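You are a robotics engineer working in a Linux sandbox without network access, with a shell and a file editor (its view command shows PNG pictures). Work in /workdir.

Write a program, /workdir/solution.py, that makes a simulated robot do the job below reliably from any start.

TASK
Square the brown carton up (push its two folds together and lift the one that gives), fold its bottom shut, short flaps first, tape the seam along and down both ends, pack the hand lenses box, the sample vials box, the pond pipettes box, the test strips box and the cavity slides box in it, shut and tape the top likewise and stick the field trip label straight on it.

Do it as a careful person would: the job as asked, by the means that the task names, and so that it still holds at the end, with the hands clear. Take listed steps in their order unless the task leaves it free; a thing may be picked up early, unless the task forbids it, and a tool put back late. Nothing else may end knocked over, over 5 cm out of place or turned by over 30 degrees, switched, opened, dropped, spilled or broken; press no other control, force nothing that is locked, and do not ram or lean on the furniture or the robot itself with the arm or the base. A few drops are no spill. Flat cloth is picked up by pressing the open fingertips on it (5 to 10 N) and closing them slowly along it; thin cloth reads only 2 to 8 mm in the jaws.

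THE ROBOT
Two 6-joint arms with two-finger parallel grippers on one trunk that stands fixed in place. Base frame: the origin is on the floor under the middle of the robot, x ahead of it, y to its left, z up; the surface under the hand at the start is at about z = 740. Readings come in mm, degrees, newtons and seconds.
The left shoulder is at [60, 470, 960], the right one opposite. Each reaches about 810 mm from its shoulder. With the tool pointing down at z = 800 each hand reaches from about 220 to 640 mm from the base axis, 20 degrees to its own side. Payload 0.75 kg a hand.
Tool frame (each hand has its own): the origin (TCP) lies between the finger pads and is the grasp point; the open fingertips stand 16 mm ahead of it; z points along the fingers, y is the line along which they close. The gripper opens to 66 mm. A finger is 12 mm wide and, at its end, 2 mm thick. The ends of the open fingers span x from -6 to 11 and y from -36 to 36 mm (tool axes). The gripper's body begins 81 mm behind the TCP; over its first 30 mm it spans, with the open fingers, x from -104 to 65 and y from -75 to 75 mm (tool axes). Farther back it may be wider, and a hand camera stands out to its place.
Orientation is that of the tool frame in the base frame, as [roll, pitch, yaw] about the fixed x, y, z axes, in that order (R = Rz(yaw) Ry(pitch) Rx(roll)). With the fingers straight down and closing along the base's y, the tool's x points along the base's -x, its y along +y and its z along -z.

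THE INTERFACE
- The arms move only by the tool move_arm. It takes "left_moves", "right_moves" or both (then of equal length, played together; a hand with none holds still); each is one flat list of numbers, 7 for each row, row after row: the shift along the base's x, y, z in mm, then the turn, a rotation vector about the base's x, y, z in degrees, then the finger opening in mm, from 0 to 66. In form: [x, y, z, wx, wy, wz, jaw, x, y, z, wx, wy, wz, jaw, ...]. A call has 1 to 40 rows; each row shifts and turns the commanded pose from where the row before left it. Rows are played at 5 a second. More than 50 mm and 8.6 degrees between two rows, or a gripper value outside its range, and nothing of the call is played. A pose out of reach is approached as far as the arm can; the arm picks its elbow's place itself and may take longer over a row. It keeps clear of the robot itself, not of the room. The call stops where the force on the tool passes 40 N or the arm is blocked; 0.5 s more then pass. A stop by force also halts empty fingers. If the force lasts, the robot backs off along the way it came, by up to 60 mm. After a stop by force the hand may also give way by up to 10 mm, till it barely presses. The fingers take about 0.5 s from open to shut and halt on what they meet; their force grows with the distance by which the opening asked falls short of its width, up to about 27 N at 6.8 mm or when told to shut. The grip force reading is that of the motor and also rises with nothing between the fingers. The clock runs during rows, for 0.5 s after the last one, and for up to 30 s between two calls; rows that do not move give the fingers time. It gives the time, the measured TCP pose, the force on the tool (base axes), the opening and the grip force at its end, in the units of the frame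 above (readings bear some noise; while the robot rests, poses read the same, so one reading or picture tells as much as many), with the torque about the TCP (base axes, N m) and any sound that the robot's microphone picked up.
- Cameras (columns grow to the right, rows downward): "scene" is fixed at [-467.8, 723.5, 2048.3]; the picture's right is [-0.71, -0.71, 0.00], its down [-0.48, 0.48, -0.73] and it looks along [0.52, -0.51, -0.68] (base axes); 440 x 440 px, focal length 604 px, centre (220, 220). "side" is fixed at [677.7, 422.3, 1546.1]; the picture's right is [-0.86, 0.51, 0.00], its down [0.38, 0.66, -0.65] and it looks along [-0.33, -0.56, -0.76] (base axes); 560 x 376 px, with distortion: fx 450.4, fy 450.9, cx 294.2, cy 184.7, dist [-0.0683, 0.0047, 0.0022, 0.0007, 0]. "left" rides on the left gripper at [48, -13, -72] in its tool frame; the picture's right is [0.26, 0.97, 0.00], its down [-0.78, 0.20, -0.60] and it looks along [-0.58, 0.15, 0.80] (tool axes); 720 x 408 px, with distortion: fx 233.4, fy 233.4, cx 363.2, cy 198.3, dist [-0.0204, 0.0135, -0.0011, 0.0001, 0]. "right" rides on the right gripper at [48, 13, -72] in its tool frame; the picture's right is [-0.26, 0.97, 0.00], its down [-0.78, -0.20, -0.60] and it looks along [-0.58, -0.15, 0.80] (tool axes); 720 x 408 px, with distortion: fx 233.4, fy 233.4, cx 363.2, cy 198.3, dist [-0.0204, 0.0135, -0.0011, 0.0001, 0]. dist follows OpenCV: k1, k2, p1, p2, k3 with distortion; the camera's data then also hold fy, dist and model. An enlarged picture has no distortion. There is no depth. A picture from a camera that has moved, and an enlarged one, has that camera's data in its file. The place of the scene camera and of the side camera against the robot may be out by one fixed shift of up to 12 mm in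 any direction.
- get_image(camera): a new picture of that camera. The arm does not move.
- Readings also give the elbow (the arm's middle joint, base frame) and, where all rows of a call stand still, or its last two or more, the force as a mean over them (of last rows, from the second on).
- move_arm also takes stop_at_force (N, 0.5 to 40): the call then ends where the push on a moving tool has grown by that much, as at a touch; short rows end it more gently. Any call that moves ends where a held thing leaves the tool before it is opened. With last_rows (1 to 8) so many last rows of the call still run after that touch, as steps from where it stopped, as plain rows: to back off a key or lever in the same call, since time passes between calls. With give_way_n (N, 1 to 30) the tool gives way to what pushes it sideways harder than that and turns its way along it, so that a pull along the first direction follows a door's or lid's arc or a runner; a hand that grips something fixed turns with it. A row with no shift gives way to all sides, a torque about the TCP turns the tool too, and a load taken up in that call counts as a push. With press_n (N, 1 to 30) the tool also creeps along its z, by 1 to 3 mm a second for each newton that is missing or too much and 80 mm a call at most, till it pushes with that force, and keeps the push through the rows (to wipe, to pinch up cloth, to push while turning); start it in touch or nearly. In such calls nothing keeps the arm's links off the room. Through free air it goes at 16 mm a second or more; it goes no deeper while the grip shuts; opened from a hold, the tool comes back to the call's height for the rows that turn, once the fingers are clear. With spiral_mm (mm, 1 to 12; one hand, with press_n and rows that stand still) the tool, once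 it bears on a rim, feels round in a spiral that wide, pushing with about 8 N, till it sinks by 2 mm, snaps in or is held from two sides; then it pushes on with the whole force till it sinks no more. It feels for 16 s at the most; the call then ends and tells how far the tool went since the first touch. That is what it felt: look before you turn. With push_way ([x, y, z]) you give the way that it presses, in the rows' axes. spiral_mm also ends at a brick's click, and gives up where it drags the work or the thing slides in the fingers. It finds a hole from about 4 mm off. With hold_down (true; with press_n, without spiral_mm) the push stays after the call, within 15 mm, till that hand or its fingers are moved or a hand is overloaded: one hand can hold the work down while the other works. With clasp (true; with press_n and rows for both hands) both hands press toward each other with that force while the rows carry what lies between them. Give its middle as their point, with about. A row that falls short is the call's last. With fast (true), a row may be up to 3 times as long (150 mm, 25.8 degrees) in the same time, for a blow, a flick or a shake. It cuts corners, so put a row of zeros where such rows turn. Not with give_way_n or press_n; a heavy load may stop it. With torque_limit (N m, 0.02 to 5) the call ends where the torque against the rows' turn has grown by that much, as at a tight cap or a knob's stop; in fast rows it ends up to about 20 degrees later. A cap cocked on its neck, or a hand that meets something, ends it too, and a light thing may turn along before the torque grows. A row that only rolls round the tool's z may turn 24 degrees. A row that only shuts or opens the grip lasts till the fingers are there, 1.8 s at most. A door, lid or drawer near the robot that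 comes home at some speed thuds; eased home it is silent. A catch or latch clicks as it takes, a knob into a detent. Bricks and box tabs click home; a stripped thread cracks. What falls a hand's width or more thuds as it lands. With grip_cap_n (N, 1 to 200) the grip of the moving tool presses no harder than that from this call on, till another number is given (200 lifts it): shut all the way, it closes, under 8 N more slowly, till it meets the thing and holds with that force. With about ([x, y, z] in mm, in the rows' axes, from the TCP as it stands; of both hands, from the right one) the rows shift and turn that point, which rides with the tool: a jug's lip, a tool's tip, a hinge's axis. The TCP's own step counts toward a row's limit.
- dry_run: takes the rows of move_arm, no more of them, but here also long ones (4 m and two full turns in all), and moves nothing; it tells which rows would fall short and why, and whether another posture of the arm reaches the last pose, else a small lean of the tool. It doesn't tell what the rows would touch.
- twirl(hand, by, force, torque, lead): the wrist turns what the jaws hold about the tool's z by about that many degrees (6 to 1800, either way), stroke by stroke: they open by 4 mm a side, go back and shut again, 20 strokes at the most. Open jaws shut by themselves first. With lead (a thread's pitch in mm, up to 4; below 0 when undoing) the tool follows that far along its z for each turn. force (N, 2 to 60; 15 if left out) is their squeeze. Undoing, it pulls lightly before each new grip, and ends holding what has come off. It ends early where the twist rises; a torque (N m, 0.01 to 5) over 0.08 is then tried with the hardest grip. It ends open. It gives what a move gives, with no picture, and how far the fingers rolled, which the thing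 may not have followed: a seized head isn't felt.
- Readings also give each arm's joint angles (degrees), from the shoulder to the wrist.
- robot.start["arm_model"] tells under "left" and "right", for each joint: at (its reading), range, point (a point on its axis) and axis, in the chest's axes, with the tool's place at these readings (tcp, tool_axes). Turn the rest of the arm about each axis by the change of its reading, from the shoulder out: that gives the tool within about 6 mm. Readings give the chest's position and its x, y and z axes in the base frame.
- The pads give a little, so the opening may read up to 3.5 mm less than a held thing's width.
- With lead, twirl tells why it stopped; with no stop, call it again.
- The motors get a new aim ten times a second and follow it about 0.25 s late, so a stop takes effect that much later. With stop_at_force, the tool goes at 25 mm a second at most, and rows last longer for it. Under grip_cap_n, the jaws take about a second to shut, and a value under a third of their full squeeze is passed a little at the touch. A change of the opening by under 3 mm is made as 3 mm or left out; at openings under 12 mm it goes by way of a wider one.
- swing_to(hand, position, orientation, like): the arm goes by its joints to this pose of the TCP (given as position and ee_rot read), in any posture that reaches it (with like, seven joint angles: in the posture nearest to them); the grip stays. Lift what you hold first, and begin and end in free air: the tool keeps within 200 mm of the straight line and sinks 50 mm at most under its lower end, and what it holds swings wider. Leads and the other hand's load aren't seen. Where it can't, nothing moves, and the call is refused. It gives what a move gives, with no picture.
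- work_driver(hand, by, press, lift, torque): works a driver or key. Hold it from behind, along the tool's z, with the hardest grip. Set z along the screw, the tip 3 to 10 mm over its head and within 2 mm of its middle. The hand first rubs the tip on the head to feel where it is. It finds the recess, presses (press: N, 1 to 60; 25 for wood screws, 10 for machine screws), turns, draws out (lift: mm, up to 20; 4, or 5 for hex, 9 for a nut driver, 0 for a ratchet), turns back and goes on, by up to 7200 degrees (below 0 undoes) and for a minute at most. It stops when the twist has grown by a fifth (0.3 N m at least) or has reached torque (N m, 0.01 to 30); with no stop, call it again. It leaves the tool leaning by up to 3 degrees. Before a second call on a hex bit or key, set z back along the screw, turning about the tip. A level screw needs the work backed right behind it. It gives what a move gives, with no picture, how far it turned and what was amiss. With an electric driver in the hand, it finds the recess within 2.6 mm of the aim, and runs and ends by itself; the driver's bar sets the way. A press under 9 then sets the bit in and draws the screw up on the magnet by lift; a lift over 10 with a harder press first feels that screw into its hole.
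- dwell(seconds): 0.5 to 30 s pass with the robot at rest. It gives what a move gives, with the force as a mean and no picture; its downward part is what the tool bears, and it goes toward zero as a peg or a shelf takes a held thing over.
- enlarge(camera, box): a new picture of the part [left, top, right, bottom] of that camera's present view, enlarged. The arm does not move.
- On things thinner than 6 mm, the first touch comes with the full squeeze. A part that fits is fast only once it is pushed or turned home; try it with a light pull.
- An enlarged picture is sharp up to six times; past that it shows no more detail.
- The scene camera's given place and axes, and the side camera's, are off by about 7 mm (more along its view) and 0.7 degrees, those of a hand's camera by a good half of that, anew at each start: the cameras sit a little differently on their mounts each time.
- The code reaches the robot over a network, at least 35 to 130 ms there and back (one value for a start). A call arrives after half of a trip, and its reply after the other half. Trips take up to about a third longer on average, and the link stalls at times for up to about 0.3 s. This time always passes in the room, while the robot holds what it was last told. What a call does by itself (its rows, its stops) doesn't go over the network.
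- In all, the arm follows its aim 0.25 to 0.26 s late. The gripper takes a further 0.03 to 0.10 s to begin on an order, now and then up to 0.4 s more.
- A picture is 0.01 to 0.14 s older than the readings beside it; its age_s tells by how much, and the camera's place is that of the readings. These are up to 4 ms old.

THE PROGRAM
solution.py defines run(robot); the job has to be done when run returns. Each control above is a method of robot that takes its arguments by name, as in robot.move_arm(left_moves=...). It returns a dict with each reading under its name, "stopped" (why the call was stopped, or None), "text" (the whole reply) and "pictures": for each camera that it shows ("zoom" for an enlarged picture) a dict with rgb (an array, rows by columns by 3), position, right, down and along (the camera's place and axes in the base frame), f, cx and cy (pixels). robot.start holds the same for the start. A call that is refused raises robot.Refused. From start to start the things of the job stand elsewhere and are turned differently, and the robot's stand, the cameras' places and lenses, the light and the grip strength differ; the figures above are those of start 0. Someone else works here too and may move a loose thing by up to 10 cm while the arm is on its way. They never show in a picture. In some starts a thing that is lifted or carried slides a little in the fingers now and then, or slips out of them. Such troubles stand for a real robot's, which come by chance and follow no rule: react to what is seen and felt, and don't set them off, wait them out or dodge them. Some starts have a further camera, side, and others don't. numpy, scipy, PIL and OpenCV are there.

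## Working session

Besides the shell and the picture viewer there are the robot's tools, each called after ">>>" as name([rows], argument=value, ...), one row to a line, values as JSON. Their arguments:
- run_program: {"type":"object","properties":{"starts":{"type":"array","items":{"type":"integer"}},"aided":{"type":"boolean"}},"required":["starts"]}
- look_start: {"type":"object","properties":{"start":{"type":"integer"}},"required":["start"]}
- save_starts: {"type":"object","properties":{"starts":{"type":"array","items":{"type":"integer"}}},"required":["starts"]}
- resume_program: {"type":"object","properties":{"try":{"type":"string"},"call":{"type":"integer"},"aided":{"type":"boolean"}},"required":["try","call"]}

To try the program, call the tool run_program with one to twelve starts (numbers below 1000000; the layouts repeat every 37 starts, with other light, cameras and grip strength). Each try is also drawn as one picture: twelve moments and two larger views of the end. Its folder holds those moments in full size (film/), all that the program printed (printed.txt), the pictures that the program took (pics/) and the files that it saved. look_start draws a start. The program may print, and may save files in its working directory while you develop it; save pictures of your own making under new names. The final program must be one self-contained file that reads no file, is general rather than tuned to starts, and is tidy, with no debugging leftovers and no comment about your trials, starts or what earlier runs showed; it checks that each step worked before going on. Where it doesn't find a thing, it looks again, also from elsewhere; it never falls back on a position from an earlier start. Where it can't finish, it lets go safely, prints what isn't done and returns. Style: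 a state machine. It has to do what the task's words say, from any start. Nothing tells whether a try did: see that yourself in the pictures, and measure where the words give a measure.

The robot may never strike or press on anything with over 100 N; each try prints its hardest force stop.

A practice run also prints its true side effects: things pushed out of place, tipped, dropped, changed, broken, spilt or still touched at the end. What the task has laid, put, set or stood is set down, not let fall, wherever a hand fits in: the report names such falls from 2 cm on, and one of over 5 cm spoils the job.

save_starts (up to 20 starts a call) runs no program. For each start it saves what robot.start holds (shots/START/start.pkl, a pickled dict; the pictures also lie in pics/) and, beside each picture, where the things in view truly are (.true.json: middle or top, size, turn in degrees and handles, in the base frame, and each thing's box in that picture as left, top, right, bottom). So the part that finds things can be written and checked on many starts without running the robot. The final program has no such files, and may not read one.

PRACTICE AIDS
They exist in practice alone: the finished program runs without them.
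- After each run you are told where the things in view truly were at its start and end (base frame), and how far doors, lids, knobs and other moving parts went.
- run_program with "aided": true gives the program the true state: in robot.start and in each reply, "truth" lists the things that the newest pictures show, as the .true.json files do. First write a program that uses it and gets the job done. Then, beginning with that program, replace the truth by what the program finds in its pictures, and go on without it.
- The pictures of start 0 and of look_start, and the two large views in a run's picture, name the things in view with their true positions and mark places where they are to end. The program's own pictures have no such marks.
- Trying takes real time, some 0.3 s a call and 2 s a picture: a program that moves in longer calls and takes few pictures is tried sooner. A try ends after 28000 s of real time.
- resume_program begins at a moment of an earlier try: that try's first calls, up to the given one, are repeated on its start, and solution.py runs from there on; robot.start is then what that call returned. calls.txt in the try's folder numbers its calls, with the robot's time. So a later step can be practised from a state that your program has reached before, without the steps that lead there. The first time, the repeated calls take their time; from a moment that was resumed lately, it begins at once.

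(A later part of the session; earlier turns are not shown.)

View /workdir/tmp/a.png

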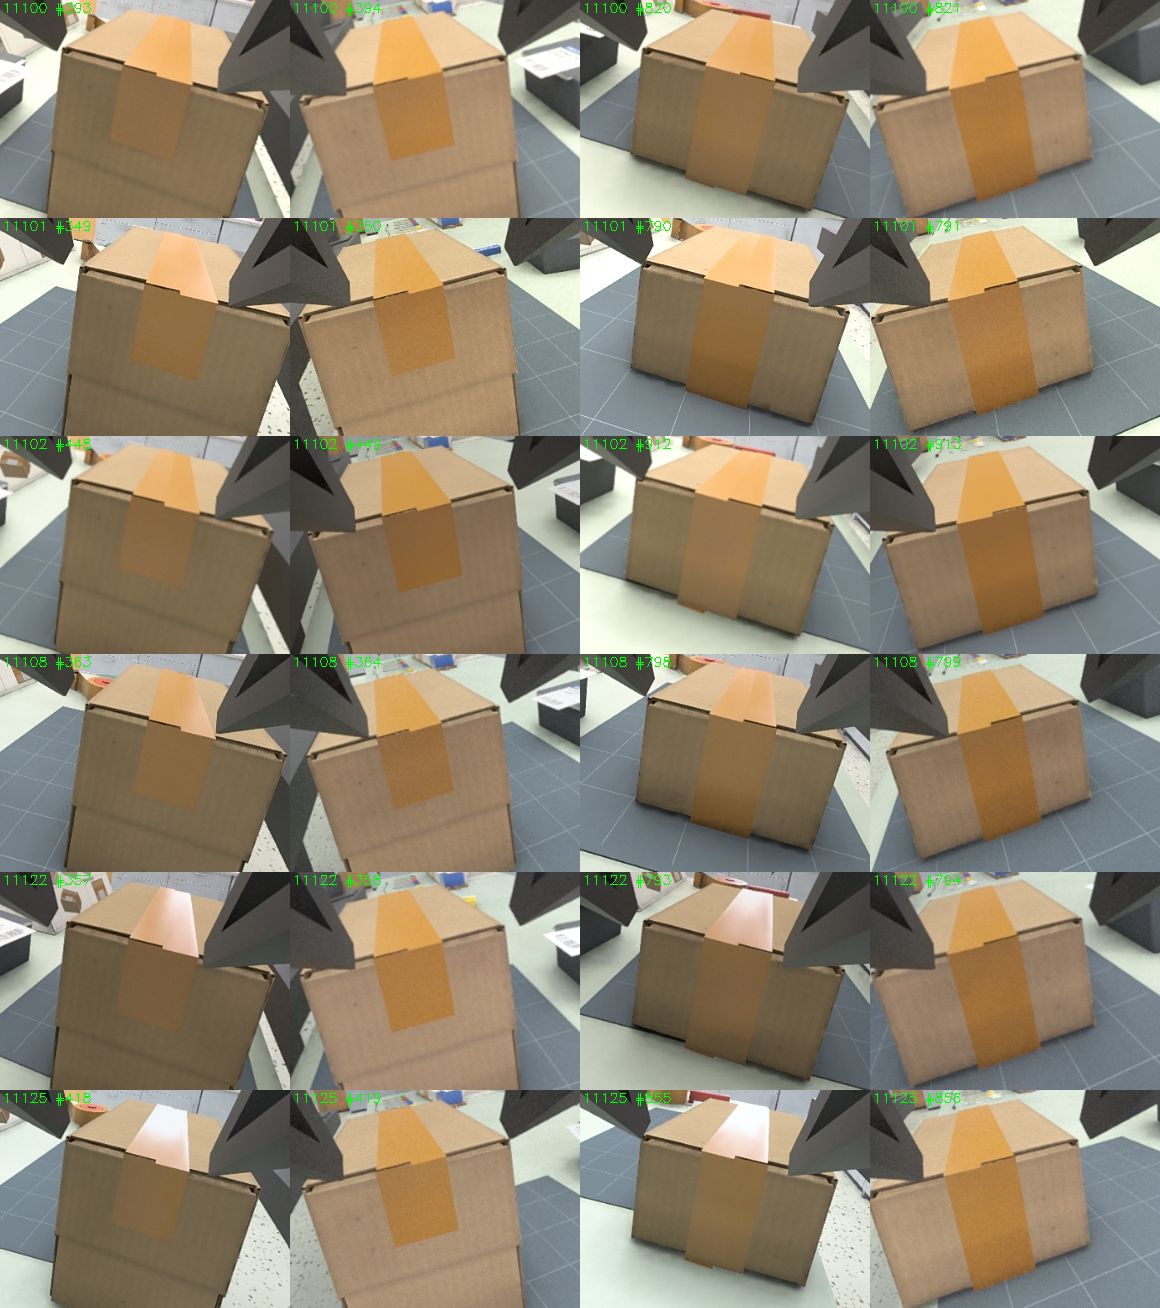

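```bash
cd /workdir; cat src/view.py; cat src/sight.py
```

```text
class View:
    """A picture and the place of its camera."""

    def __init__(self, picture, arm=None):
        self.rgb = np.ascontiguousarray(picture["rgb"])
        self.height, self.width = self.rgb.shape[:2]
        self.f, self.centre = float(picture["f"]), vec(picture["cx"], picture["cy"])
        self.dist = np.array(picture.get("dist", np.zeros(5)), float)
        axes = np.column_stack([picture["right"], picture["down"], picture["along"]])
        self.place = pose(Rotation.from_matrix(axes).as_matrix(), picture["position"])
        self.hand = arm.hand if arm else None
        self.cast, self.paints, self.doubt = np.zeros(2), {}, 0.8 if arm else 1.5
        if arm:
            self.read_joints, self.jaw = arm.read_joints.copy(), arm.width
            self.on_tool = inverse(arm.read) @ self.place
            self.correct(arm.offsets, arm.mount)

    def correct(self, offsets, mount):
        self.tool = forward(self.hand, self.read_joints + offsets)[0]
        self.place = self.tool @ self.on_tool @ mount

    @property
    def eye(self):
        return self.place[:3, 3]

    def project(self, points):
        """Pixels of these points; those behind the camera land far outside the picture."""
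        c = (np.asarray(points, float) - self.eye) @ self.place[:3, :3]
        n = c[..., :2] / np.maximum(c[..., 2:], 1.0)
        u, v = n[..., 0], n[..., 1]
        r = np.minimum(u * u + v * v, 6.0)
        k1, k2, p1, p2 = self.dist[:4]
        g = 1 + k1 * r + k2 * r * r
        n = np.stack([u * g + 2 * p1 * u * v + p2 * (r + 2 * u * u), v * g + p1 * (r + 2 * v * v) + 2 * p2 * u * v], -1)
        return np.where(c[..., 2:] > 1.0, n * self.f + self.centre - PIXEL_MIDDLE, -1e4)

    def local_rays(self, pixels):
        n = (np.asarray(pixels, float).reshape(-1, 2) + PIXEL_MIDDLE - self.centre) / self.f
        n = cv2.undistortPoints(n[:, None], np.eye(3), self.dist)[:, 0]
        rays = np.column_stack([n, np.ones(len(n))])
        return rays / np.linalg.norm(rays, axis=1, keepdims=True)

    def rays(self, pixels):
        return self.local_rays(pixels) @ self.place[:3, :3].T

    def sees(self, pixels, border=1):
        u, v = pixels[..., 0], pixels[..., 1]
        return (u >= border) & (v >= border) & (u <= self.width - 1 - border) & (v <= self.height - 1 - border)


PIXEL_MIDDLE = 0.5


def sample(image, pixels):
    """Bilinear values of an image at an array of pixels."""
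    flat = np.asarray(pixels, np.float32).reshape(-1, 2)
    padded = np.zeros((-(-len(flat) // 1024) * 1024 or 1024, 2), np.float32)
    padded[:len(flat)] = flat
    grid = padded.reshape(-1, 1024, 2)
    values = cv2.remap(image, grid[..., 0], grid[..., 1], cv2.INTER_LINEAR, borderMode=cv2.BORDER_REPLICATE)
    return values.reshape(-1, *image.shape[2:])[:len(flat)].reshape(*np.shape(pixels)[:-1], *image.shape[2:])


def match_views(views):
    """Rays of the same spots in pairs of hand pictures: the two views' numbers and the two rays."""
    sift = cv2.SIFT_create(1500, contrastThreshold=0.015)
    spots = []
    for view in views:
        own = [v.rgb.mean(2) for v in views if v.hand == view.hand]
        fingers = (np.percentile(own, 85, axis=0) < 125).astype(np.uint8)
        free = 255 * (1 - cv2.dilate(fingers, np.ones((15, 15), np.uint8)))
        points, looks = sift.detectAndCompute(cv2.cvtColor(view.rgb, cv2.COLOR_RGB2GRAY), free)
        if len(points) < 12:
            spots.append(None)
            continue
        spots.append((view.local_rays([p.pt for p in points]), np.sqrt(looks / looks.sum(1, keepdims=True))))
    pairs = []
    for i, j in itertools.combinations(range(len(views)), 2):
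        if spots[i] is None or spots[j] is None:
            continue
        likeness = spots[i][1] @ spots[j][1].T
        rows, best = np.arange(len(likeness)), likeness.argmax(1)
        second, first = np.partition(likeness, -2, axis=1)[:, -2:].T
        keep = (1 - first < 0.64 * (1 - second)) & (likeness.argmax(0)[best] == rows)
        a, b = spots[i][0][keep], spots[j][0][best[keep]]
        across = np.cross(a @ views[i].place[:3, :3].T, b @ views[j].place[:3, :3].T)
        keep = np.abs(across @ unit(views[i].eye - views[j].eye)) < 0.2
        a, b = a[keep], b[keep]
        if len(a) < 12:
            continue
        _, keep = cv2.findEssentialMat(a[:, :2] / a[:, 2:], b[:, :2] / b[:, 2:], np.eye(3), cv2.RANSAC, 0.999, 1 / 233)
        if keep is not None and keep.sum() >= 12:
            keep = np.flatnonzero(keep)[:120]
            pairs.append((np.full(len(keep), i), np.full(len(keep), j), a[keep], b[keep]))
    if not pairs:
        raise Trouble("the hand cameras show nothing to calibrate on")
    return [np.concatenate(part) for part in zip(*pairs)]


def calibrate(rig, views):
    """Finds each arm's joint offsets and camera mount, as those that make its pictures agree."""
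    first, second, rays_a, rays_b = match_views(views)
    spread = np.tile([2, 0.6, 0.6, 3, 3, 3, 0.3, 0.3, 0.3, 3, 3, 3], 2)

    def adopt(p):
        for arm, values in zip(rig.arms.values(), p.reshape(2, 12)):
            arm.offsets, arm.mount = values[:6].copy(), pose(from_rotvec(values[6:9]), values[9:])
        for view in views:
            view.correct(rig.arms[view.hand].offsets, rig.arms[view.hand].mount)

    def misses(p):
        adopt(p)
        places = np.array([view.place for view in views])
        a = np.einsum("nij,nj->ni", places[first, :3, :3], rays_a)
        b = np.einsum("nij,nj->ni", places[second, :3, :3], rays_b)
        base = places[first, :3, 3] - places[second, :3, 3]
        ca, cb = np.cross(base, a), np.cross(base, b)
        return views[0].f * (ca * b).sum(1) / np.sqrt((ca * ca).sum(1) + (cb * cb).sum(1))

    p = np.zeros(24)
    for scale in (20, 10, 10, 5, 3, 2, 1, 1, 0.6, 0.6, 0.5):
        r = misses(p)
        weight = (1 + (r / scale) ** 2) ** -0.75 / max(scale, 1.5)
        J = np.column_stack([(misses(p + d) - r) / 1e-3 * weight for d in np.eye(24) * 1e-3])
        p -= np.linalg.solve(J.T @ J + np.diag(spread ** -2.0), J.T @ (r * weight) + p / spread ** 2)
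    return np.abs(misses(p))


# Hue and its leeway (degrees), and the least saturation in plain light and in glare, in the plane of
# log(red / green) and log(green / blue).
PAINTS = {"card": (58, 34, 0.21, 0.21), "tape": (66, 16, 0.72, 0.72), "red": (3, 24, 0.3, 0.22), "mat": (-132, 40, 0.13, 0.13),
          "hand lenses": (150, 30, 0.27, 0.25), "sample vials": (85, 13, 0.27, 0.2), "pond pipettes": (50, 22, 0.33, 0.17),
          "test strips": (-62, 32, 0.25, 0.14), "cavity slides": (-126, 28, 0.3, 0.17)}
YELLOWER_IN_GLARE = {"pond pipettes": 26}
TABLE_TINT = vec(-0.06, 0.08)
EDGES = np.array([s for s in itertools.product((-1, 0, 1), repeat=3) if s.count(0) == 1], float)


def ramp(values, low, high):
    return np.clip((values - low) / (high - low), 0, 1).astype(np.float32)


def tint_of(rgb):
    return -np.diff(np.log(rgb + np.float32(8)), axis=-1)


def colour_cast(views):
    """A camera's cast, from how it shows the bare table."""
    spots = np.array([(x, y, TABLE) for x in range(290, 700, 15) for y in range(-660, 420, 15)])
    seen = np.vstack([sample(view.rgb, pixels[view.sees(pixels)]) for view in views for pixels in [view.project(spots)]])
    tints = tint_of(seen[(seen.min(1) > 105) & (seen.max(1) < 245)]) - TABLE_TINT
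    tints = tints[np.linalg.norm(tints, axis=1) < 0.25]
    return np.median(tints, axis=0) if len(tints) > 50 else np.zeros(2)


def paint(view, name):
    """How much each pixel has the colour of this name, from 0 to 1."""
    if name not in view.paints:
        smooth = cv2.GaussianBlur(view.rgb.astype(np.float32), (0, 0), 0.7)
        a, b = np.moveaxis(tint_of(smooth) - view.cast, -1, 0)
        strength, light = np.hypot(a, b), smooth.max(-1)
        if name == "robot":
            found = ramp(strength, 0.22, 0.14) * ramp(light, 125, 95) * (1 - paint(view, "mat") * ramp(light, 50, 70))
        elif name in ("white", "paper"):
            found = ramp(smooth.min(-1), 115, 175)
        elif name == "stripe":
            found = ramp(smooth.min(-1), 90, 130) * ramp(b - a, 0.1, 0.04) * ramp(strength, 0.2, 0.12)
        elif name == "dark":
            found = ramp(light, 150, 110) * ramp(strength, 0.4, 0.3)
        elif name == "dim":
            found = ramp(np.log(smooth[..., :2].mean(-1) + 1), np.log(245), np.log(70))
        else:
            hue, leeway, plain, glaring = PAINTS[name]
            least = plain + (glaring - plain) * ramp(light, 205, 240)
            off = wrap(np.degrees(np.arctan2(b, a)) - hue)
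            off = np.abs(off - np.clip(off, 0, YELLOWER_IN_GLARE.get(name, 0) * ramp(smooth[..., 0], 238, 250)))
            found = ramp(off, leeway * 1.25, leeway * 0.75) * ramp(strength, least * 0.7, least * 1.4)
        view.paints[name] = found
    return view.paints[name]


def moved(blocks, T):
    return [(into @ inverse(T), half) for into, half in blocks]


def first_hit(eye, points, blocks):
    """How far along each ray from the eye through a point it meets a block: 1 at the point, infinite if never."""
    if not len(blocks):
        return np.full(len(points), np.inf)
    into, half = map(np.array, zip(*blocks))
    start = (into[:, :3, :3] @ eye + into[:, :3, 3])[..., None]
    way = into[:, :3, :3] @ (points - eye).T + 1e-9
    a, b = (-half[..., None] - start) / way, (half[..., None] - start) / way
    enter, leave = np.minimum(a, b).max(1), np.maximum(a, b).min(1)
    return np.where((enter < leave) & (enter > 0), enter, np.inf).min(0)


def outline(view, own, hiding, spacing):
    """Points on the outline that blocks have in a view: their block, their place in it and in the room, and the way out."""
    into, half = map(np.array, zip(*own))
    eye = into[:, :3, :3] @ view.eye + into[:, :3, 3]
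    part, edge = np.nonzero((EDGES * eye[:, None] > half[:, None]).sum(2) == 1)
    along = 1 - np.abs(EDGES[edge])
    counts = np.round(2 * (half[part] * along).sum(1) / spacing).astype(int)
    shares = np.concatenate([(np.arange(n) + 0.5) / max(n, 1) * 2 - 1 for n in counts] + [[]])
    part, edge, along = (np.repeat(a, counts, axis=0) for a in (part, edge, along))
    local = (EDGES[edge] + along * shares[:, None]) * half[part]
    out = np.cross(along, local - eye[part])
    out *= (np.sign((out * local).sum(1)) / np.linalg.norm(out, axis=1))[:, None]
    points = np.einsum("nji,nj->ni", into[part, :3, :3], local - into[part, :3, 3])
    out = np.einsum("nji,nj->ni", into[part, :3, :3], out)
    keep = view.sees(view.project(points), 4) & (first_hit(view.eye, points - out, hiding) > 0.995)
    for beyond in (1.0, 5.0):
        keep &= np.isinf(first_hit(view.eye, points + beyond * out, own))
    return part[keep], local[keep], points[keep], out[keep]


def find_edges(view, name, points, out, reach):
    """How far out from each point the paint ends, whether it does, and whether the robot is in the way."""
    grain = np.median(np.linalg.norm(points - view.eye, axis=1)) / view.f
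    step = max(reach / 24, 0.5 * grain, 0.25)
    wide = int(np.ceil(max(3.5, 2.5 * grain) / step))
    steps = (np.arange(-wide - int(reach / step), wide + int(reach / step)) + 0.5) * step
    pixels = view.project(points[:, None] + steps[:, None] * out[:, None])

    def means(values):
        sums = np.pad(np.cumsum(values, axis=1), ((0, 0), (1, 0)))
        runs = (sums[:, wide:] - sums[:, :-wide]) / wide
        return runs[:, :-wide], runs[:, wide:]

    inside, outside = means(sample(paint(view, name), pixels))
    blind = ~view.sees(pixels) | (name not in ("white", "dim") and sample(paint(view, "robot"), pixels) > 0.5)
    covered = np.maximum(*means(blind)) > 0.45
    offsets = steps[wide - 1:len(steps) - wide] + step / 2
    drop = (inside - outside) * ~covered
    rows, best = np.arange(len(points)), (drop * (1 - 0.4 * (offsets / reach) ** 2)).argmax(1)
    found = (drop[rows, best] > 0.2 + 0.25 * inside[rows, best]) & (best > 0) & (best < len(offsets) - 1)
    return offsets[best], found, ~found & covered[:, len(offsets) // 2], grain


class Fit:
    """The numbers with which a shape's outlines best meet those in the pictures.

    shape(numbers) lists the parts, each as the name of a paint, its blocks and the blocks that may hide them.
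    """

    def __init__(self, views, shape, guess, spread, reach=20.0, spacing=7.0):
        self.views, self.shape, self.spacing = views, shape, spacing
        self.guess, self.spread = np.array(guess, float), np.array(spread, float)
        self.numbers = self.guess.copy()
        while reach > 4:
            self.improve(reach)
            reach *= 0.62
        self.improve(4.0)
        self.improve(3.5)

    def improve(self, reach):
        size, parts = len(self.numbers), self.shape(self.numbers)
        nudged = [self.shape(self.numbers + d) for d in np.eye(size) * 0.05]
        rows, misses, noise, looked = [np.zeros((0, size + 2 * len(self.views)))], [[]], [[]], 0
        for k, (name, own, hiding) in enumerate(parts):
            frames = np.linalg.inv([[into for into, _ in other[k][1]] for other in nudged])
            for j, view in enumerate(self.views):
                part, local, points, out = outline(view, own, hiding, self.spacing)
                if len(points) < 3:
                    continue
                offsets, found, covered, grain = find_edges(view, name, points, out, reach)
                after = np.einsum("knij,nj->kni", frames[..., :3, :3][:, part], local) + frames[..., :3, 3][:, part]
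                row = np.zeros((len(points), rows[0].shape[1]))
                row[:, :size] = ((after - points) * out).sum(2).T / 0.05
                row[:, size + 2 * j:size + 2 * j + 2] = out @ view.place[:3, :2] * view.doubt
                rows.append(row[found])
                misses.append(offsets[found])
                noise.append(np.full(found.sum(), np.hypot(1.5, 1.5 * grain)))
                looked += np.sum(~covered)
        J, misses, noise = np.vstack(rows), np.concatenate(misses), np.concatenate(noise)
        prior = np.concatenate([self.spread, np.ones(2 * len(self.views))]) ** -2.0
        pull = np.pad(self.guess - self.numbers, (0, 2 * len(self.views))) * prior
        change = np.zeros(len(prior))
        for scale in np.geomspace(reach, max(reach / 6, 1.0), 5):
            weights = 1 / (1 + ((misses - J @ change) / scale) ** 2) ** 2 / noise ** 2
            normal = J.T @ (J * weights[:, None]) + np.diag(prior)
            change = np.linalg.solve(normal, J.T @ (misses * weights) + pull)
        self.numbers = self.numbers + change[:size]
        self.doubts = np.sqrt(np.diag(np.linalg.inv(normal)))[:size]
        self.hits = int(np.sum(np.abs(misses - J @ change) < 2.2))
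        self.share, self.score = self.hits / max(looked, 1), 3 * self.hits - 2 * looked


def cover(views, name, points, hiding=()):
    """How much of this paint the views show at each point, and how many of them see the point."""
    total, weight = np.zeros(len(points)), np.zeros(len(points))
    for view in views:
        pixels = view.project(points)
        seen = view.sees(pixels) & (first_hit(view.eye, points, hiding) > 0.999)
        sight = seen * ramp(view.f / np.linalg.norm(points - view.eye, axis=1), 0.15, 0.6)
        if name != "dark":
            sight = sight * (1 - sample(paint(view, "robot"), pixels))
        total, weight = total + sight * sample(paint(view, name), pixels), weight + sight
    return total / np.maximum(weight, 1e-6), weight


def search(views, parts, yaws, low, high, cell=5.0, taken=()):
    """The level place between two corners where flat patches of paint best show; with it, how well they do.

    Each part is a paint, a height, the blocks that have the paint, and how much it counts.
    """
    xs, ys = (np.arange(a, b, cell) for a, b in zip(low, high))
    floor = np.stack(np.meshgrid(xs, ys, indexing="ij"), -1).reshape(-1, 2)
    radius = max(np.linalg.norm(into[:2, 3]) + np.linalg.norm(half[:2]) for part in parts for into, half in part[2]) + 15
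    near = np.arange(-int(radius / cell), int(radius / cell) + 1) * cell
    patch = np.stack(np.meshgrid(near, near, [0.0], indexing="ij"), -1).reshape(-1, 3)
    scores = np.zeros((len(yaws), len(xs), len(ys)))
    for name, height, blocks, counts in parts:
        points = np.column_stack([floor, np.full(len(floor), height)])
        share, weight = cover(views, name, points)
        shown = share * weight / (weight + 0.3)
        for z in (height, TABLE + 5) if taken else ():
            shown *= distances(points + (z - height) * Z, taken).min(0) > 3
        for score, yaw in zip(scores, yaws):
            away = distances(patch @ rot(Z, yaw), blocks).min(0).reshape(len(near), -1)
            inside, ring = away <= 0, (away > 3) & (away < 15)
            kernel = inside / inside.sum() - 0.5 * ring / ring.sum()
            score += counts * cv2.filter2D(shown.reshape(len(xs), -1), -1, kernel, borderType=cv2.BORDER_CONSTANT)
    k, i, j = np.unravel_index(scores.argmax(), scores.shape)
    return vec(xs[i], ys[j], yaws[k]), scores.max()
```

```bash
cd /workdir; grep -n 'def \|^class ' src/job.py | awk -F'def ' '{printf "%s%s; ", $1,$2}' | sed 's/(self[^)]*)://g; s/  */ /g'; echo; sed -n 1,175p src/job.py
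```

```text
10:class Job(Worker):; 13: __init__; 21: run; 37: let_go; 55: give_up; 58: take_stock; 105: misplaced; 114: bring_back; 121: find_fallen_gun; 126: topple_gun; 140: hoist_gun; 152: recover_gun; 172: survey; 196: site; 207: clear_site; 216: plan_drag; 231: drag_carton; 249: raise_fold; 256: tips():; 259: span():; 291: open_carton; 316: carry_carton; 320: stops():; 329: both(*way, **how):; 349: stand_bottom_up; 354: brace_carton; 373: turn_upright; 379: splay_flaps; 386: both(angles, lift=0.0, force=0.0):; 404: work_zone; 410: make_room; 418: has_room; 424: plan_carry; 433: is_empty; 436: has_across; 440: straddle; 456: take_box; 481: set_box; 506: return_box; 521: remoteness; 524: nearest_first; 527: free_places; 537: pull_box; 554: plan_topple; 571: topple_box; 590: shift_box; 613: clear; 619: relay_places; 636: pack_boxes; 668: fold_short_flaps; 676: arcs(B):; 703: pinch_long_flap; 715: fold_near_flap; 742: fold_far_flap; 760: hold_flaps; 769: check_flaps; 784: hold; 788: watch_gun; 797: take_handle; 806: aim_at_gun; 812: slide_gun; 824: lift_gun; 826: way(G):; 845: fetch_gun; 853: gun_at; 859: roll; 875: lay_tape; 886: hover; 892: tape_left_wall; 923: tape_seam; 935: tape_right_wall; 956: return_gun; 962: lowering(angle, lift=0.0):; 979: gun_is_back; 984: put_gun_back; 989: check_tape; 1005: plan_label; 1022: fetch_label; 1050: lay_label; 1068: dab; 1074: press_label; 1093: check_label; 1102: tidy_up; 


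STEPS = ("square the carton up", "fold the bottom shut", "tape the bottom", *(f"pack the {name} box" for name in BOXES),
         "fold the top shut", "tape the top", "stick the label on straight", "put the tape gun back")
MOST_TRIES = 6
FARTHEST_BOX = 610
FOLD_HEIGHTS = (3.5, 4.5), (3.0, 5.3), (3.5, 3.7)


class Job(Worker):
    """The states of the job; each returns the name of the next one."""

    def __init__(self, rig, eyes):
        super().__init__(rig, eyes)
        self.done, self.tries = set(), collections.Counter()
        self.stances, self.carried, self.touched = ["lying"], {}, None
        self.hang, self.trim, self.firmer, self.aside = None, np.zeros(3), 0, 0
        self.gun_place, self.gun_shift, self.unchecked_tape = None, np.zeros(3), False
        self.label_plan, self.stuck = None, None

    def run(self, state="survey"):
        while state:
            mark(self, state)  # dev
            try:
                state = getattr(self, state)()
            except (Trouble, ValueError, IndexError, ArithmeticError, cv2.error) as trouble:
                print(f"{state}: {trouble}")
                failed(self, state, trouble)  # dev
                self.tries[state, len(self.done)] += 1
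                tired = self.tries[state, len(self.done)] >= MOST_TRIES
                state = None if state == "give_up" else "give_up" if tired else "take_stock"
        undone = [step for step in STEPS if step not in self.done]
        print("Not done: " + ", ".join(undone) if undone else "The job is done.")

    # After a step that has not worked

    def let_go(self):
        """Puts back what the hands hold and takes them away from the work."""
        for hand in HANDS[::-1]:
            if self.label_plan and self.label_plan[0] == hand:
                continue
            if hand in self.carried:
                self.return_box(hand)
            elif hand == "right" and self.hang is not None:
                self.return_gun()
            else:
                self.draw_back(hand)
            self.busy.discard(hand)
            if hand == "right":
                with contextlib.suppress(Trouble):
                    self.park(hand)
        self.rig.adrift.update(HANDS)
        self.park(*HANDS)

    def give_up(self):
        self.let_go()

    def take_stock(self):
        """Looks how things stand and picks the state to go on with."""
        self.let_go()
        if self.edge is None:
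            return "survey"
        guesses = [self.carton.but(stance=stance) for stance in self.stances]
        guesses += [guess.opened(angle) for guess in guesses if guess.stance == "lying" for angle in (2.0, 35.0, 82.0)]
        doubts = dict(flaps=0.0) if "tape the top" in self.done else dict(opening=25.0, flaps=25.0)
        self.find_carton(*guesses, size=560, **doubts)
        middle = self.carton.pose[:3, 3]
        for hand in sorted(set(HANDS) - self.busy):
            any(self.look_out(hand, T) for T in lookouts(hand, middle))
        self.eyes.glance(middle, 560)
        self.carton = self.eyes.carton(self.carton, **doubts) or self.carton
        if self.stances[:2] == ["upright", "bottom up"] and self.carton.stance == "upright":
            unturned = self.carton.but(stance="bottom up")
            self.carton = self.carton if "the seam" in self.eyes.bare_places(unturned) else unturned
        self.park(*HANDS)
        self.stances, flaps, end = [self.carton.stance], self.carton.upper, self.carton.end
        for name in list(self.boxes):
            self.find_box(name)
        if self.touched in self.boxes:
            self.inspect_box(self.touched)
            self.park(*HANDS)
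        self.touched = None
        if self.label_plan:
            return "lay_label"
        if self.gun_place is not None:
            return "recover_gun"
        if self.carton.stance == "lying":
            return "clear_site"
        if self.misplaced():
            return "bring_back"
        if self.unchecked_tape:
            return "check_tape"
        if f"tape the {end}" in self.done:
            if end == "bottom":
                return "turn_upright"
            return "fetch_label" if self.stuck is None else "check_label"
        if end == "top" and self.boxes:
            return "splay_flaps"
        if f"fold the {end} shut" in self.done or min(flaps["near"], flaps["far"]) > 35:
            return "hold_flaps"
        if flaps["near"] > 25:
            return "fold_near_flap"
        return "brace_carton" if end == "bottom" else "fold_short_flaps"

    def misplaced(self):
        """Whether the carton stands too far from its site; after several failed steps, less will do."""
        carton, stage = self.carton, len(self.done)
        distance, turn = gap(carton.pose, carton.but(**self.site(carton.stance)).pose)
        slack = 1.0 if sum(count for (_, at), count in self.tries.items() if at == stage) < 3 else 0.45
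        shutting = f"tape the {carton.end}" not in self.done and not (carton.end == "top" and self.boxes)
        beyond = shutting and best_posture("left", [holding_down(carton.rim, 12, 0, -12 * Z)])[1] < 1
        return self.tries["bring_back", stage] < 3 and (distance > 35 * slack or turn > 12 * slack or beyond)

    def bring_back(self):
        self.tries["bring_back", len(self.done)] += 1
        self.make_room()
        grip, dip = ((20, 0, 13), 12) if self.carton.end == "top" else ((0, 0, 0), -12)
        self.carry_carton(self.carton.but(**self.site(self.carton.stance)), grip, (dip, dip), 0)
        return "take_stock"

    def find_fallen_gun(self, point):
        self.eyes.seen = []
        self.look_round("right", point, 640, 2)
        self.gun = self.find("gun", lambda: self.eyes.fallen_gun(self.carton.blocks()), point, 640, fresh=False)

    def topple_gun(self):
        """Takes a gun that stands on its edge by the handle, and tips it over onto its plate."""
        G, ways = self.gun, []
        along, foot = np.cross(G[:3, 2], Z), apply(G, (38, 9, -27)) * (1, 1, 0) + TABLE * Z
        for side, lean in itertools.product((1, -1), (0, 20, -20)):
            T = placed(rot(G[:3, 2], lean) @ frame(-Z, x=side * along), PINCH, apply(G, GUN_GRIP))
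            tipped = [placed(rot(along, angle), foot, foot) @ T for angle in (16, 32, 48)]
            ways.append([T @ pose(None, -back * Z) for back in (110, 40, 0)] + tipped + [tipped[-1] @ pose(None, -90 * Z)])
        way = max(ways, key=lambda way: min(best_posture("right", way)[1], 10))
        self.take_handle(way, FULL_GRIP_N, 34.0)
        self.rig.move(right=way[3:6], step=10, turn=4, hold=1)
        self.rig.grip("right", OPEN)
        self.rig.move(right=way[6], step=12)

    def hoist_gun(self):
        """Lifts a gun that lies flat, either way up, with a light grip till it hangs from the jaws."""
        up = np.sign(self.gun[2, 2])
        hang = vec(-90 * up, 0, 0, 0, 5 * up - 5)
        T = self.gun @ inverse(gun_in_hand(*hang))
        top = placed(T[:3, :3], PINCH, SHOULDER["right"] * (1, 1, 0) + 400 * heading(bearing("right", T[:3, 3])) + (TABLE + 290) * Z)
        self.take_handle([shifted(T, z * Z) for z in (110, 40, 2)] + [top], GUN_SWING_N)
        self.gun, self.hang = self.gun_place, hang * (0.25, 1, 1, 1, 1)
        self.rig.move(right=[shifted(T, 60 * Z), top], step=12, hold=3)
        self.rig.grip("right", SHUT, rows=6, grip_cap_n=FULL_GRIP_N)
        self.watch_gun(unsure=True)

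    def recover_gun(self):
        """Sees to it that the gun lies in its place again, also if it has slipped from the jaws."""
        for _ in range(4):
            self.eyes.glance(self.gun_place[:3, 3], 400)
            if self.gun_is_back(self.eyes.level_thing("gun", self.gun_place)):
                return "take_stock"
            self.find_fallen_gun((self.gun[:3, 3] + vec(430, -400, TABLE)) / 2)
            self.find_fallen_gun(self.gun[:3, 3])
            log("   fallen", self.gun[:3, 3], yaw_of(self.gun), self.gun[:3, 2], self.eyes.last.hits, self.eyes.last.share)  # dev
            if self.gun_is_back(self.gun):
                return "take_stock"
            if abs(self.gun[2, 2]) < 0.5:
                self.topple_gun()
            else:
                self.hoist_gun()
                self.return_gun()
        raise Trouble("the gun is not back in its place")

    # The flat carton

    def survey(self):
        """Looks round with both hands, calibrates the arms and cameras from that, and finds all the things."""
        rig, eyes = self.rig, self.eyes
        eyes.seen = []
```

```bash
cd /workdir; grep -n 'paint(\|paints' src/*.py | grep -v '^src/dev' | cut -c1-220; sed -n 172,215p src/job.py; cat src/eyes.py
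```

```text
src/eyes.py:47:            view.cast, view.paints = self.casts[view.hand], {}
src/sight.py:30:def paint(view, name):
src/sight.py:32:    if name not in view.paints:
src/sight.py:37:            found = ramp(strength, 0.22, 0.14) * ramp(light, 125, 95) * (1 - paint(view, "mat") * ramp(light, 50, 70))
src/sight.py:52:        view.paints[name] = found
src/sight.py:53:    return view.paints[name]
src/sight.py:105:    inside, outside = means(sample(paint(view, name), pixels))
src/sight.py:106:    blind = ~view.sees(pixels) | (name not in ("white", "dim") and sample(paint(view, "robot"), pixels) > 0.5)
src/sight.py:172:            sight = sight * (1 - sample(paint(view, "robot"), pixels))
src/sight.py:173:        total, weight = total + sight * sample(paint(view, name), pixels), weight + sight
src/view.py:14:        self.cast, self.paints, self.doubt = np.zeros(2), {}, 0.8 if arm else 1.5
    def survey(self):
        """Looks round with both hands, calibrates the arms and cameras from that, and finds all the things."""
        rig, eyes = self.rig, self.eyes
        eyes.seen = []
        for postures in zip(*SURVEY.values()):
            rig.sweep({hand: [vec(*joints)] for hand, joints in zip(SURVEY, postures)}, hold=1)
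            eyes.seen += [eyes.look(hand) for hand in HANDS]
        eyes.calibrate_hands()
        self.park(*HANDS)
        middle, flat = vec(400, -150, TABLE), Carton("lying", 0, 0, -90, 2.0)
        self.carton = self.find("carton", lambda: eyes.carton(flat, anywhere=True), middle, 600, fresh=False)
        for name in BOXES:
            self.find_box(name, fresh=False)
        self.gun, self.label = self.find_level("gun", None, fresh=False), self.find_level("label", None, fresh=False)
        mat = self.find("mat", lambda: eyes.mat(self.carton), middle, 600, fresh=False)
        self.edge = mat[0, 3] - 178
        card = panel_blocks(self.carton)
        parts = [("card", card, []), ("mat", moved(MAT_TOP, mat), card), ("white", moved(LABEL_WHITE, self.label), []),
                 ("red", moved(GUN_HANDLE + GUN_HUB, self.gun), moved(GUN_ROLL, self.gun))]
        parts += [(name, *(moved(blocks, T) for blocks in box_looks(BOXES[name]))) for name, T in self.boxes.items()]
        boxes = np.mean([T[:3, 3] for T in self.boxes.values()], axis=0)
        eyes.calibrate_fixed(parts, [self.carton.pose[:3, 3], self.gun[:3, 3], boxes])
        return "clear_site"

    def site(self, stance):
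        """Where both arms can work on the carton, between the table's edge and the label's feeder."""
        x = max(322.0, self.edge + 90)
        feeder = apply(self.label, [(-62, -27, 0), (62, -27, 0)])[:, 0].min()
        if stance == "lying":
            return dict(stance=stance, yaw=-90.0, x=min(x + 25, feeder - 130), y=-195.0)
        if stance == "bottom up":
            return dict(stance=stance, yaw=-90.0, x=x, y=-157 - 0.2 * (x - 322))
        x = max(x, np.clip(feeder - 155, 310 if "tape the top" in self.done else 350, 370))
        return dict(stance=stance, yaw=-91.5, x=x, y=-163 - 0.24 * max(self.edge - 228, 0) if self.boxes else -146.0)

    def clear_site(self):
        """Moves what lies in the way, and the boxes that the standing carton would put out of reach."""
        self.make_room(150)
        for name in self.nearest_first():
            if self.remoteness(name) > FARTHEST_BOX:
                self.shift_box(name, self.free_places(name), near_will_do=True)
        self.park("left")
        return "stand_bottom_up" if self.carton.opening > 65 else "drag_carton"



ANYWHERE = {"carton": ((150, -450), (640, 100)), "box": ((170, -420), (760, 480)),
            "gun": ((220, -780), (620, -330)), "label": ((400, -300), (800, 200))}


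def round_about(point, reach=150):
    return np.asarray(point[:2]) - reach, np.asarray(point[:2]) + reach


class Eyes:
    """Finds the things in the pictures that were last taken. A finder gives None for what does not show."""

    def __init__(self, rig):
        self.rig, self.seen, self.casts, self.fixes = rig, [], {}, {}
        self.lenses = {camera: View(picture, rig.arms.get(camera)) for camera, picture in rig.robot.start["pictures"].items()}

    def look(self, camera, point=None, size=0.0):
        """A new picture: all of it, or a ball of this size round a point, enlarged. None if that is out of sight."""
        lens, box = self.lenses[camera], None
        if camera in HANDS:
            arm = self.rig.arms[camera]
            lens.read_joints = arm.read_joints
            lens.correct(arm.offsets, arm.mount)
        if point is not None:
            middle, radius = lens.project(point), max(size / 2 * lens.f / np.linalg.norm(point - lens.eye), 30)
            box = np.clip([*(middle - radius), *(middle + radius)], 0, (lens.width, lens.height) * 2)
            if min(box[2:] - box[:2]) < min(radius * 0.6, 100):
                return None
        view = self.rig.look(camera, None if camera in HANDS and (point is None or radius > 90) else box)
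        view.cast, view.place = self.casts.get(camera, view.cast), self.fixes.get(camera, HERE) @ view.place
        return view

    def glance(self, point, size, keep=False):
        """New pictures of a ball from all cameras whose places are known."""
        views = [self.look(camera, point, size) for camera in (*HANDS, *self.fixes)]
        self.seen = self.seen * keep + [view for view in views if view]

    def calibrate_hands(self):
        misses = calibrate(self.rig, self.seen)
        log("   cal", len(misses), np.median(misses), np.mean(misses < 1))  # dev
        if np.mean(misses < 1.0) < 0.6:
            raise Trouble("the hand cameras' pictures do not agree")
        for hand in HANDS:
            self.casts[hand] = colour_cast([view for view in self.seen if view.hand == hand])
        for view in self.seen:
            view.cast, view.paints = self.casts[view.hand], {}

    def calibrate_fixed(self, parts, points):
        """Finds the true places of the fixed cameras from known things, which lie round these points."""
        for camera, lens in self.lenses.items():
            views = [] if camera in HANDS else [view for point in points for view in [self.look(camera, point, 560)] if view]
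            if not views:
                continue
            self.casts[camera] = colour_cast(views)
            for view in views:
                view.cast, view.doubt = self.casts[camera], 0.1

            def error(numbers):
                return pose(from_rotvec(numbers[:3] / 20), lens.eye + numbers[3:]) @ pose(None, -lens.eye)

            def shape(numbers):
                return [(name, moved(own, error(numbers)), moved(hiding, error(numbers))) for name, own, hiding in parts]

            fit = Fit(views, shape, np.zeros(6), (14, 14, 14, 10, 10, 10), 55.0)
            log("   fixed", camera, fit.numbers, fit.hits, round(fit.share, 2), fit.doubts)  # dev
            if fit.hits > 150 and fit.share > 0.4:
                self.fixes[camera] = inverse(error(fit.numbers))

    def mat(self, carton):
        """The mat under the flat carton."""
        guesses = [level(carton.x + x, carton.y + 20, 0, MAT - 0.5) for x in range(-100, 101, 25)]
        fits = [fit_level(self.seen, [("dim", MAT_TOP, [])], T, (30, 30, 1, 0.3), 32, panel_blocks(carton)) for T in guesses]
        fit = self.first_good([max(fits, key=lambda fit: fit.hits)], 100, 0.18, 1.5)
        log("   mat", self.last.numbers, self.last.hits, self.last.share, sorted(f.hits for f in fits))  # dev
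        return fit and fit.pose

    def first_good(self, fits, hits, share, doubt):
        """The first of these fits that has met enough of its outline to be sure of its place."""
        for fit in fits:
            self.last = fit  # dev
            if fit.hits >= hits and fit.share >= share and fit.doubts[:3].max() <= doubt:
                return fit
        return None

    def carton(self, guess, anywhere=False, opening=4.0, flaps=8.0, share=0.55, doubt=1.6):
        """The carton near the guess; opening and flaps tell by how many degrees those may be out."""
        flaps *= guess.stance != "lying"
        how = dict(opening=opening * (guess.opening > 10 or opening > 10), flaps=np.full(4, flaps))

        def refined(fit):
            other = likeliest_flaps(self.seen, fit.carton) if flaps > 20 else fit.carton
            return fit if other is fit.carton else max(fit, fit_carton(self.seen, other, **how), key=lambda fit: fit.score)

        def fits():
            if not anywhere:
                yield refined(fit_carton(self.seen, guess, **how))
            yaws = np.arange(-150, -29, 5) if anywhere else guess.yaw + np.arange(-40, 41, 5)
            region = ANYWHERE["carton"] if anywhere else round_about((guess.x, guess.y))
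            yield refined(fit_carton(self.seen, search_carton(self.seen, guess, *region, yaws), 32.0, **how))

        fit = self.first_good(fits(), 40, share, doubt)
        return fit and fit.carton

    def box(self, name, guess, hiding, flat=False):
        """The pose of a box; with flat, it is expected to lie flat."""
        def fits():
            if guess is not None:
                yield fit_box(self.seen, name, guess, hiding, trust=3.0, proof=0.94 if flat else 0.72)
            taken = list(hiding)
            for region in ([] if guess is None else [round_about(guess[:2, 3])]) + [ANYWHERE["box"]] * 3:
                T = search_box(self.seen, name, *region, taken)
                yield fit_box(self.seen, name, T, hiding)
                taken.append(block(T, -BOXES[name] / 2, BOXES[name] / 2))

        fit = self.first_good(fits(), 25, 0.55, 2.5)
        return fit and fit.pose

    def level_thing(self, kind, guess):
        """The gun or the label as it lies."""
        looks, seek, spread = {"gun": (GUN_LOOKS, search_gun, 1.0), "label": (LABEL_LOOKS, search_label, 1.5)}[kind]

        def fits():
            if guess is not None:
                yield fit_level(self.seen, looks, guess, (20, 20, 15, spread))
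            yield fit_level(self.seen, looks, seek(self.seen, *ANYWHERE[kind]), (20, 20, 15, spread))

        fit = self.first_good(fits(), 40, 0.25 if kind == "label" else 0.4, 2.0)
        return fit and (level(*fit.numbers) if kind == "label" else fit.pose)

    def fallen_gun(self, hiding):
        fit = self.first_good([fit_fallen_gun(self.seen, (180, -900), (720, 60), hiding)], 120, 0.42, 2.0)
        return fit and fit.pose

    def gun_in_hand(self, guess, unsure=False):
        """The numbers of how the gun hangs in the right jaws."""
        tool = self.rig.right.pose
        self.glance(apply(tool, (20, 0, 100)), 380)
        doubts = ((12, 4, 2, 6, 3), 20.0) if unsure else ((3, 4, 1, 3, 1.5), 12.0)

        def best(cameras):
            views = [view for view in self.seen if view.hand in cameras]
            fit = fit_gun_in_hand(views, tool, guess, *doubts)
            for by in (-12, 12, -26, -42) if unsure else ():
                other = fit_gun_in_hand(views, tool, np.add(guess, (by, 0, 0, 0, 0)), *doubts)
                if other.hits > 1.25 * fit.hits:
                    fit = fit_gun_in_hand(views, tool, other.numbers, *doubts)
            return fit

        fit = self.first_good(map(best, (["right", None], ["right"])), 40, 0.35, 2.5)
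        return fit and fit.numbers

    def box_in_hand(self, hand, name, held):
        """The tool's pose in the frame of the box that it holds, with what the box has slid."""
        view = self.look(hand)
        self.seen = [view]
        fit = self.first_good([fit_box_in_hand(self.seen, name, view.tool @ inverse(held))], 15, 0.65, 4.0)
        return fit and shifted(held, -fit.numbers[1:])

    def label_in_hand(self, hand, pinch):
        """The tool's pose in the frame of the label that it holds."""
        tool = self.rig.arms[hand].pose
        fit = self.first_good([fit_label_in_hand([view for view in self.seen if view.hand != hand], tool @ inverse(pinch))],
                              25, 0.24, 3.0)
        return fit and inverse(fit.pose) @ tool

    def label_at(self, L):
        """The label, if it lies flat near L."""
        fit = self.first_good([fit_level(self.seen, LABEL_LOOKS, L, (12, 12, 8, 1.0))], 35, 0.27, 2.0)
        return fit and fit.pose

    def bare_places(self, carton):
        """Which parts of the seam show no tape."""
        B, end, top = carton.rim, LONG / 2 + CARD + 0.5, CARD / 2 + 0.5
        solid = [block(B, (1.5 - end, -SHORT / 2 - 3, -WALL), (end - 1.5, SHORT / 2 + 3, top - 1))]
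        steps = np.linspace(-1, 1, 5)[:, None]
        stretches = [("the seam", vec(u, 0, top) + 8 * steps * X) for u in range(-90, 91, 10)]
        stretches += [(f"the {hand} wall", vec(SIDE[hand] * end, 0, z) + 2 * steps * Z) for hand in HANDS for z in range(-12, -37, -4)]

        def contrast(points):
            return (max(band_shows(view, points, B[:3, 1], solid) for view in self.seen)
                    or max(band_shows(view, points, B[:3, 1], solid, [side]) for view in self.seen for side in (-1, 1)))

        shown = [contrast(apply(B, points)) for _, points in stretches]
        log("   tape", *[round(100 * v) for v in shown])  # dev
        return sorted({name for (name, _), share in zip(stretches, shown) if share < 0.06})

    def box_shows(self, name, T):
        """Whether the top of a box is seen at T."""
        top = [(x, y, 1) for x in np.linspace(-0.8, 0.8, 9) for y in (-0.3, 0.1, 0.5, 0.8)]
        shares = [cover([view], name, apply(T, BOXES[name] / 2 * top)) for view in self.seen]
        log("   shows", name, *[np.sum(share * weight) / max(weight.sum(), 6) for share, weight in shares])  # dev
        return any(np.sum(share * weight) > 0.4 * max(weight.sum(), 6) for share, weight in shares)
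```

```bash
cd /workdir; cat tools/req.py; ls tools exp | tr '\n' ' '; ls runs | tail -50 | tr '\n' ' '
```

```text
# replay saved vision queries: req.py 'RUNGLOB' KINDS [a-b]   (import for queries())
import sys; exec(open('/workdir/tools/lib.py').read())
def log(*a,**k):
    if not QUIET: print(*[round(float(x),2) if isinstance(x,(float,np.floating)) else x for x in a])
QUIET=False
class Stub: pass
def queries(pat,kinds=None,lo=0,hi=10**6):
    for run in sorted(glob.glob('/workdir/runs/'+pat)):
        st=sorted(glob.glob(run+'/state_*.pkl'),key=lambda f:int(f.split('_')[-1][:-4]))
        if not st: continue
        d=pickle.load(open(st[-1],'rb')); cache={}
        if 'eyes' not in d: continue
        def view(n):
            if n not in cache:
                if len(cache)>40: cache.clear()
                v=asview(pickle.load(open(f'{run}/pics/v{n:04d}.pkl','rb'))); cache[n]=v
                if v.hand: v.correct(d['arms'][v.hand]['offsets'],d['arms'][v.hand]['mount']); v.cast=d['eyes']['casts'].get(v.hand,v.cast)
            return cache[n]
        for f in sorted(glob.glob(run+'/pics/q*.pkl'),key=lambda f:[int(x) for x in os.path.basename(f)[1:-4].split('_')]):
            n=int(os.path.basename(f)[1:5]); kind,a,ns,T=pickle.load(open(f,'rb'))
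            if (kinds and kind not in kinds) or not lo<=n<=hi: continue
            e=DevEyes.__new__(DevEyes); e.rig=Stub(); e.rig.n=n; e.rig.truth=e.rig.fresh=T; e.seen=[view(k) for k in ns]; e.casts,e.fixes=d['eyes']['casts'],d['eyes']['fixes']
            e.q=lambda kind,*a,e=e:f'#{e.rig.n} '+''.join(v.cam[:2] if not v.hand else v.cam[0].upper() for v in e.seen[-6:])+f' {e.last.hits} {e.last.share:.2f} d{e.last.doubts[:3].max():.1f}'
            e.glance=lambda *a,**k:None; e.look=lambda *a,e=e,**k:e.seen[0]; arm=Stub(); e.rig.right=arm; e.rig.arms={h:arm for h in HANDS}; arm.pose=a[-1] if len(a) else None
            yield os.path.basename(run),n,kind,a,e
def redo(kind,a,e):
    if kind=='carton': return e.carton(ascarton(a[0]),**a[1])
    if kind=='box': return e.box(*a)
    if kind in('gun','label'): return e.level_thing(kind,*a)
    if kind=='hang': return e.gun_in_hand(*a[:2])
    if kind=='held': return e.box_in_hand(*a[:3])
    if kind=='lheld': return e.label_in_hand(*a[:2])
    if kind=='lat': return e.label_at(*a)
    if kind=='tape': e.last=Stub(); e.q=lambda *a:''; return e.bare_places(ascarton(a[0]))
if __name__=='__main__' and sys.argv[0].endswith('req.py'):
    r=[int(x) for x in sys.argv[3].split('-')] if len(sys.argv)>3 else [0,10**6]; last=None
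    for run,n,kind,a,e in queries(sys.argv[1],sys.argv[2].split(','),r[0],r[-1]):
        if run!=last: print('##',run); last=run
        redo(kind,a,e)
exp: cal.py clasp.py drop.py e1.py e10.py e11.py e12.py e13.py e14.py e15.py e16.py e17.py e18.py e19.py e2.py e20.py e21.py e22.py e23.py e24.py e25.py e26.py e27.py e28.py e29.py e3.py e30.py e31.py e32.py e33.py e34.py e35.py e36.py e37.py e4.py e5.py e6.py e7.py e8.py e9.py f1.py f10.py f11.py f12.py f13.py f14.py g1.py gun.py l1.py o1.py open.py open2.py p1.py s1.py s2.py side.py slow.py survey.py t1.py t2.py tip.py  tools: calba.py caldirect.py calfit.py calmodel.py ed.py ends.py ends.sh fake.py fakes.sh final.sh la.sh last.sh lay.py lg.sh lib.py mem.sh mk.sh mont.py off.py orth.py plan.py req.py st.py summ.py tape.py tape2.py track.py vs.py wall.py 158_start7414 158_start7419 159_start7414 159_start7419 160_start7401 160_start7404 160_start7412 160_start7419 160_start7426 160_start7429 161_start7404 162_start7402 162_start7403 162_start7405 162_start7406 162_start7407 162_start7410 162_start7415 162_start7417 163_start7405 164_start7407 165_start7407 166_start7407 167_start7419 168_start7400 168_start7418 168_start7432 168_start7433 168_start7434 168_start7436 168_start7442 168_start7444 169_start11108 169_start11109 169_start11111 169_start11113 169_start11114 169_start11116 169_start11120 169_start11121 169_start11122 169_start11123 169_start11124 169_start11125 170_start11100 170_start11101 170_start11102 170_start11108 170_start11122 170_start11125 
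```

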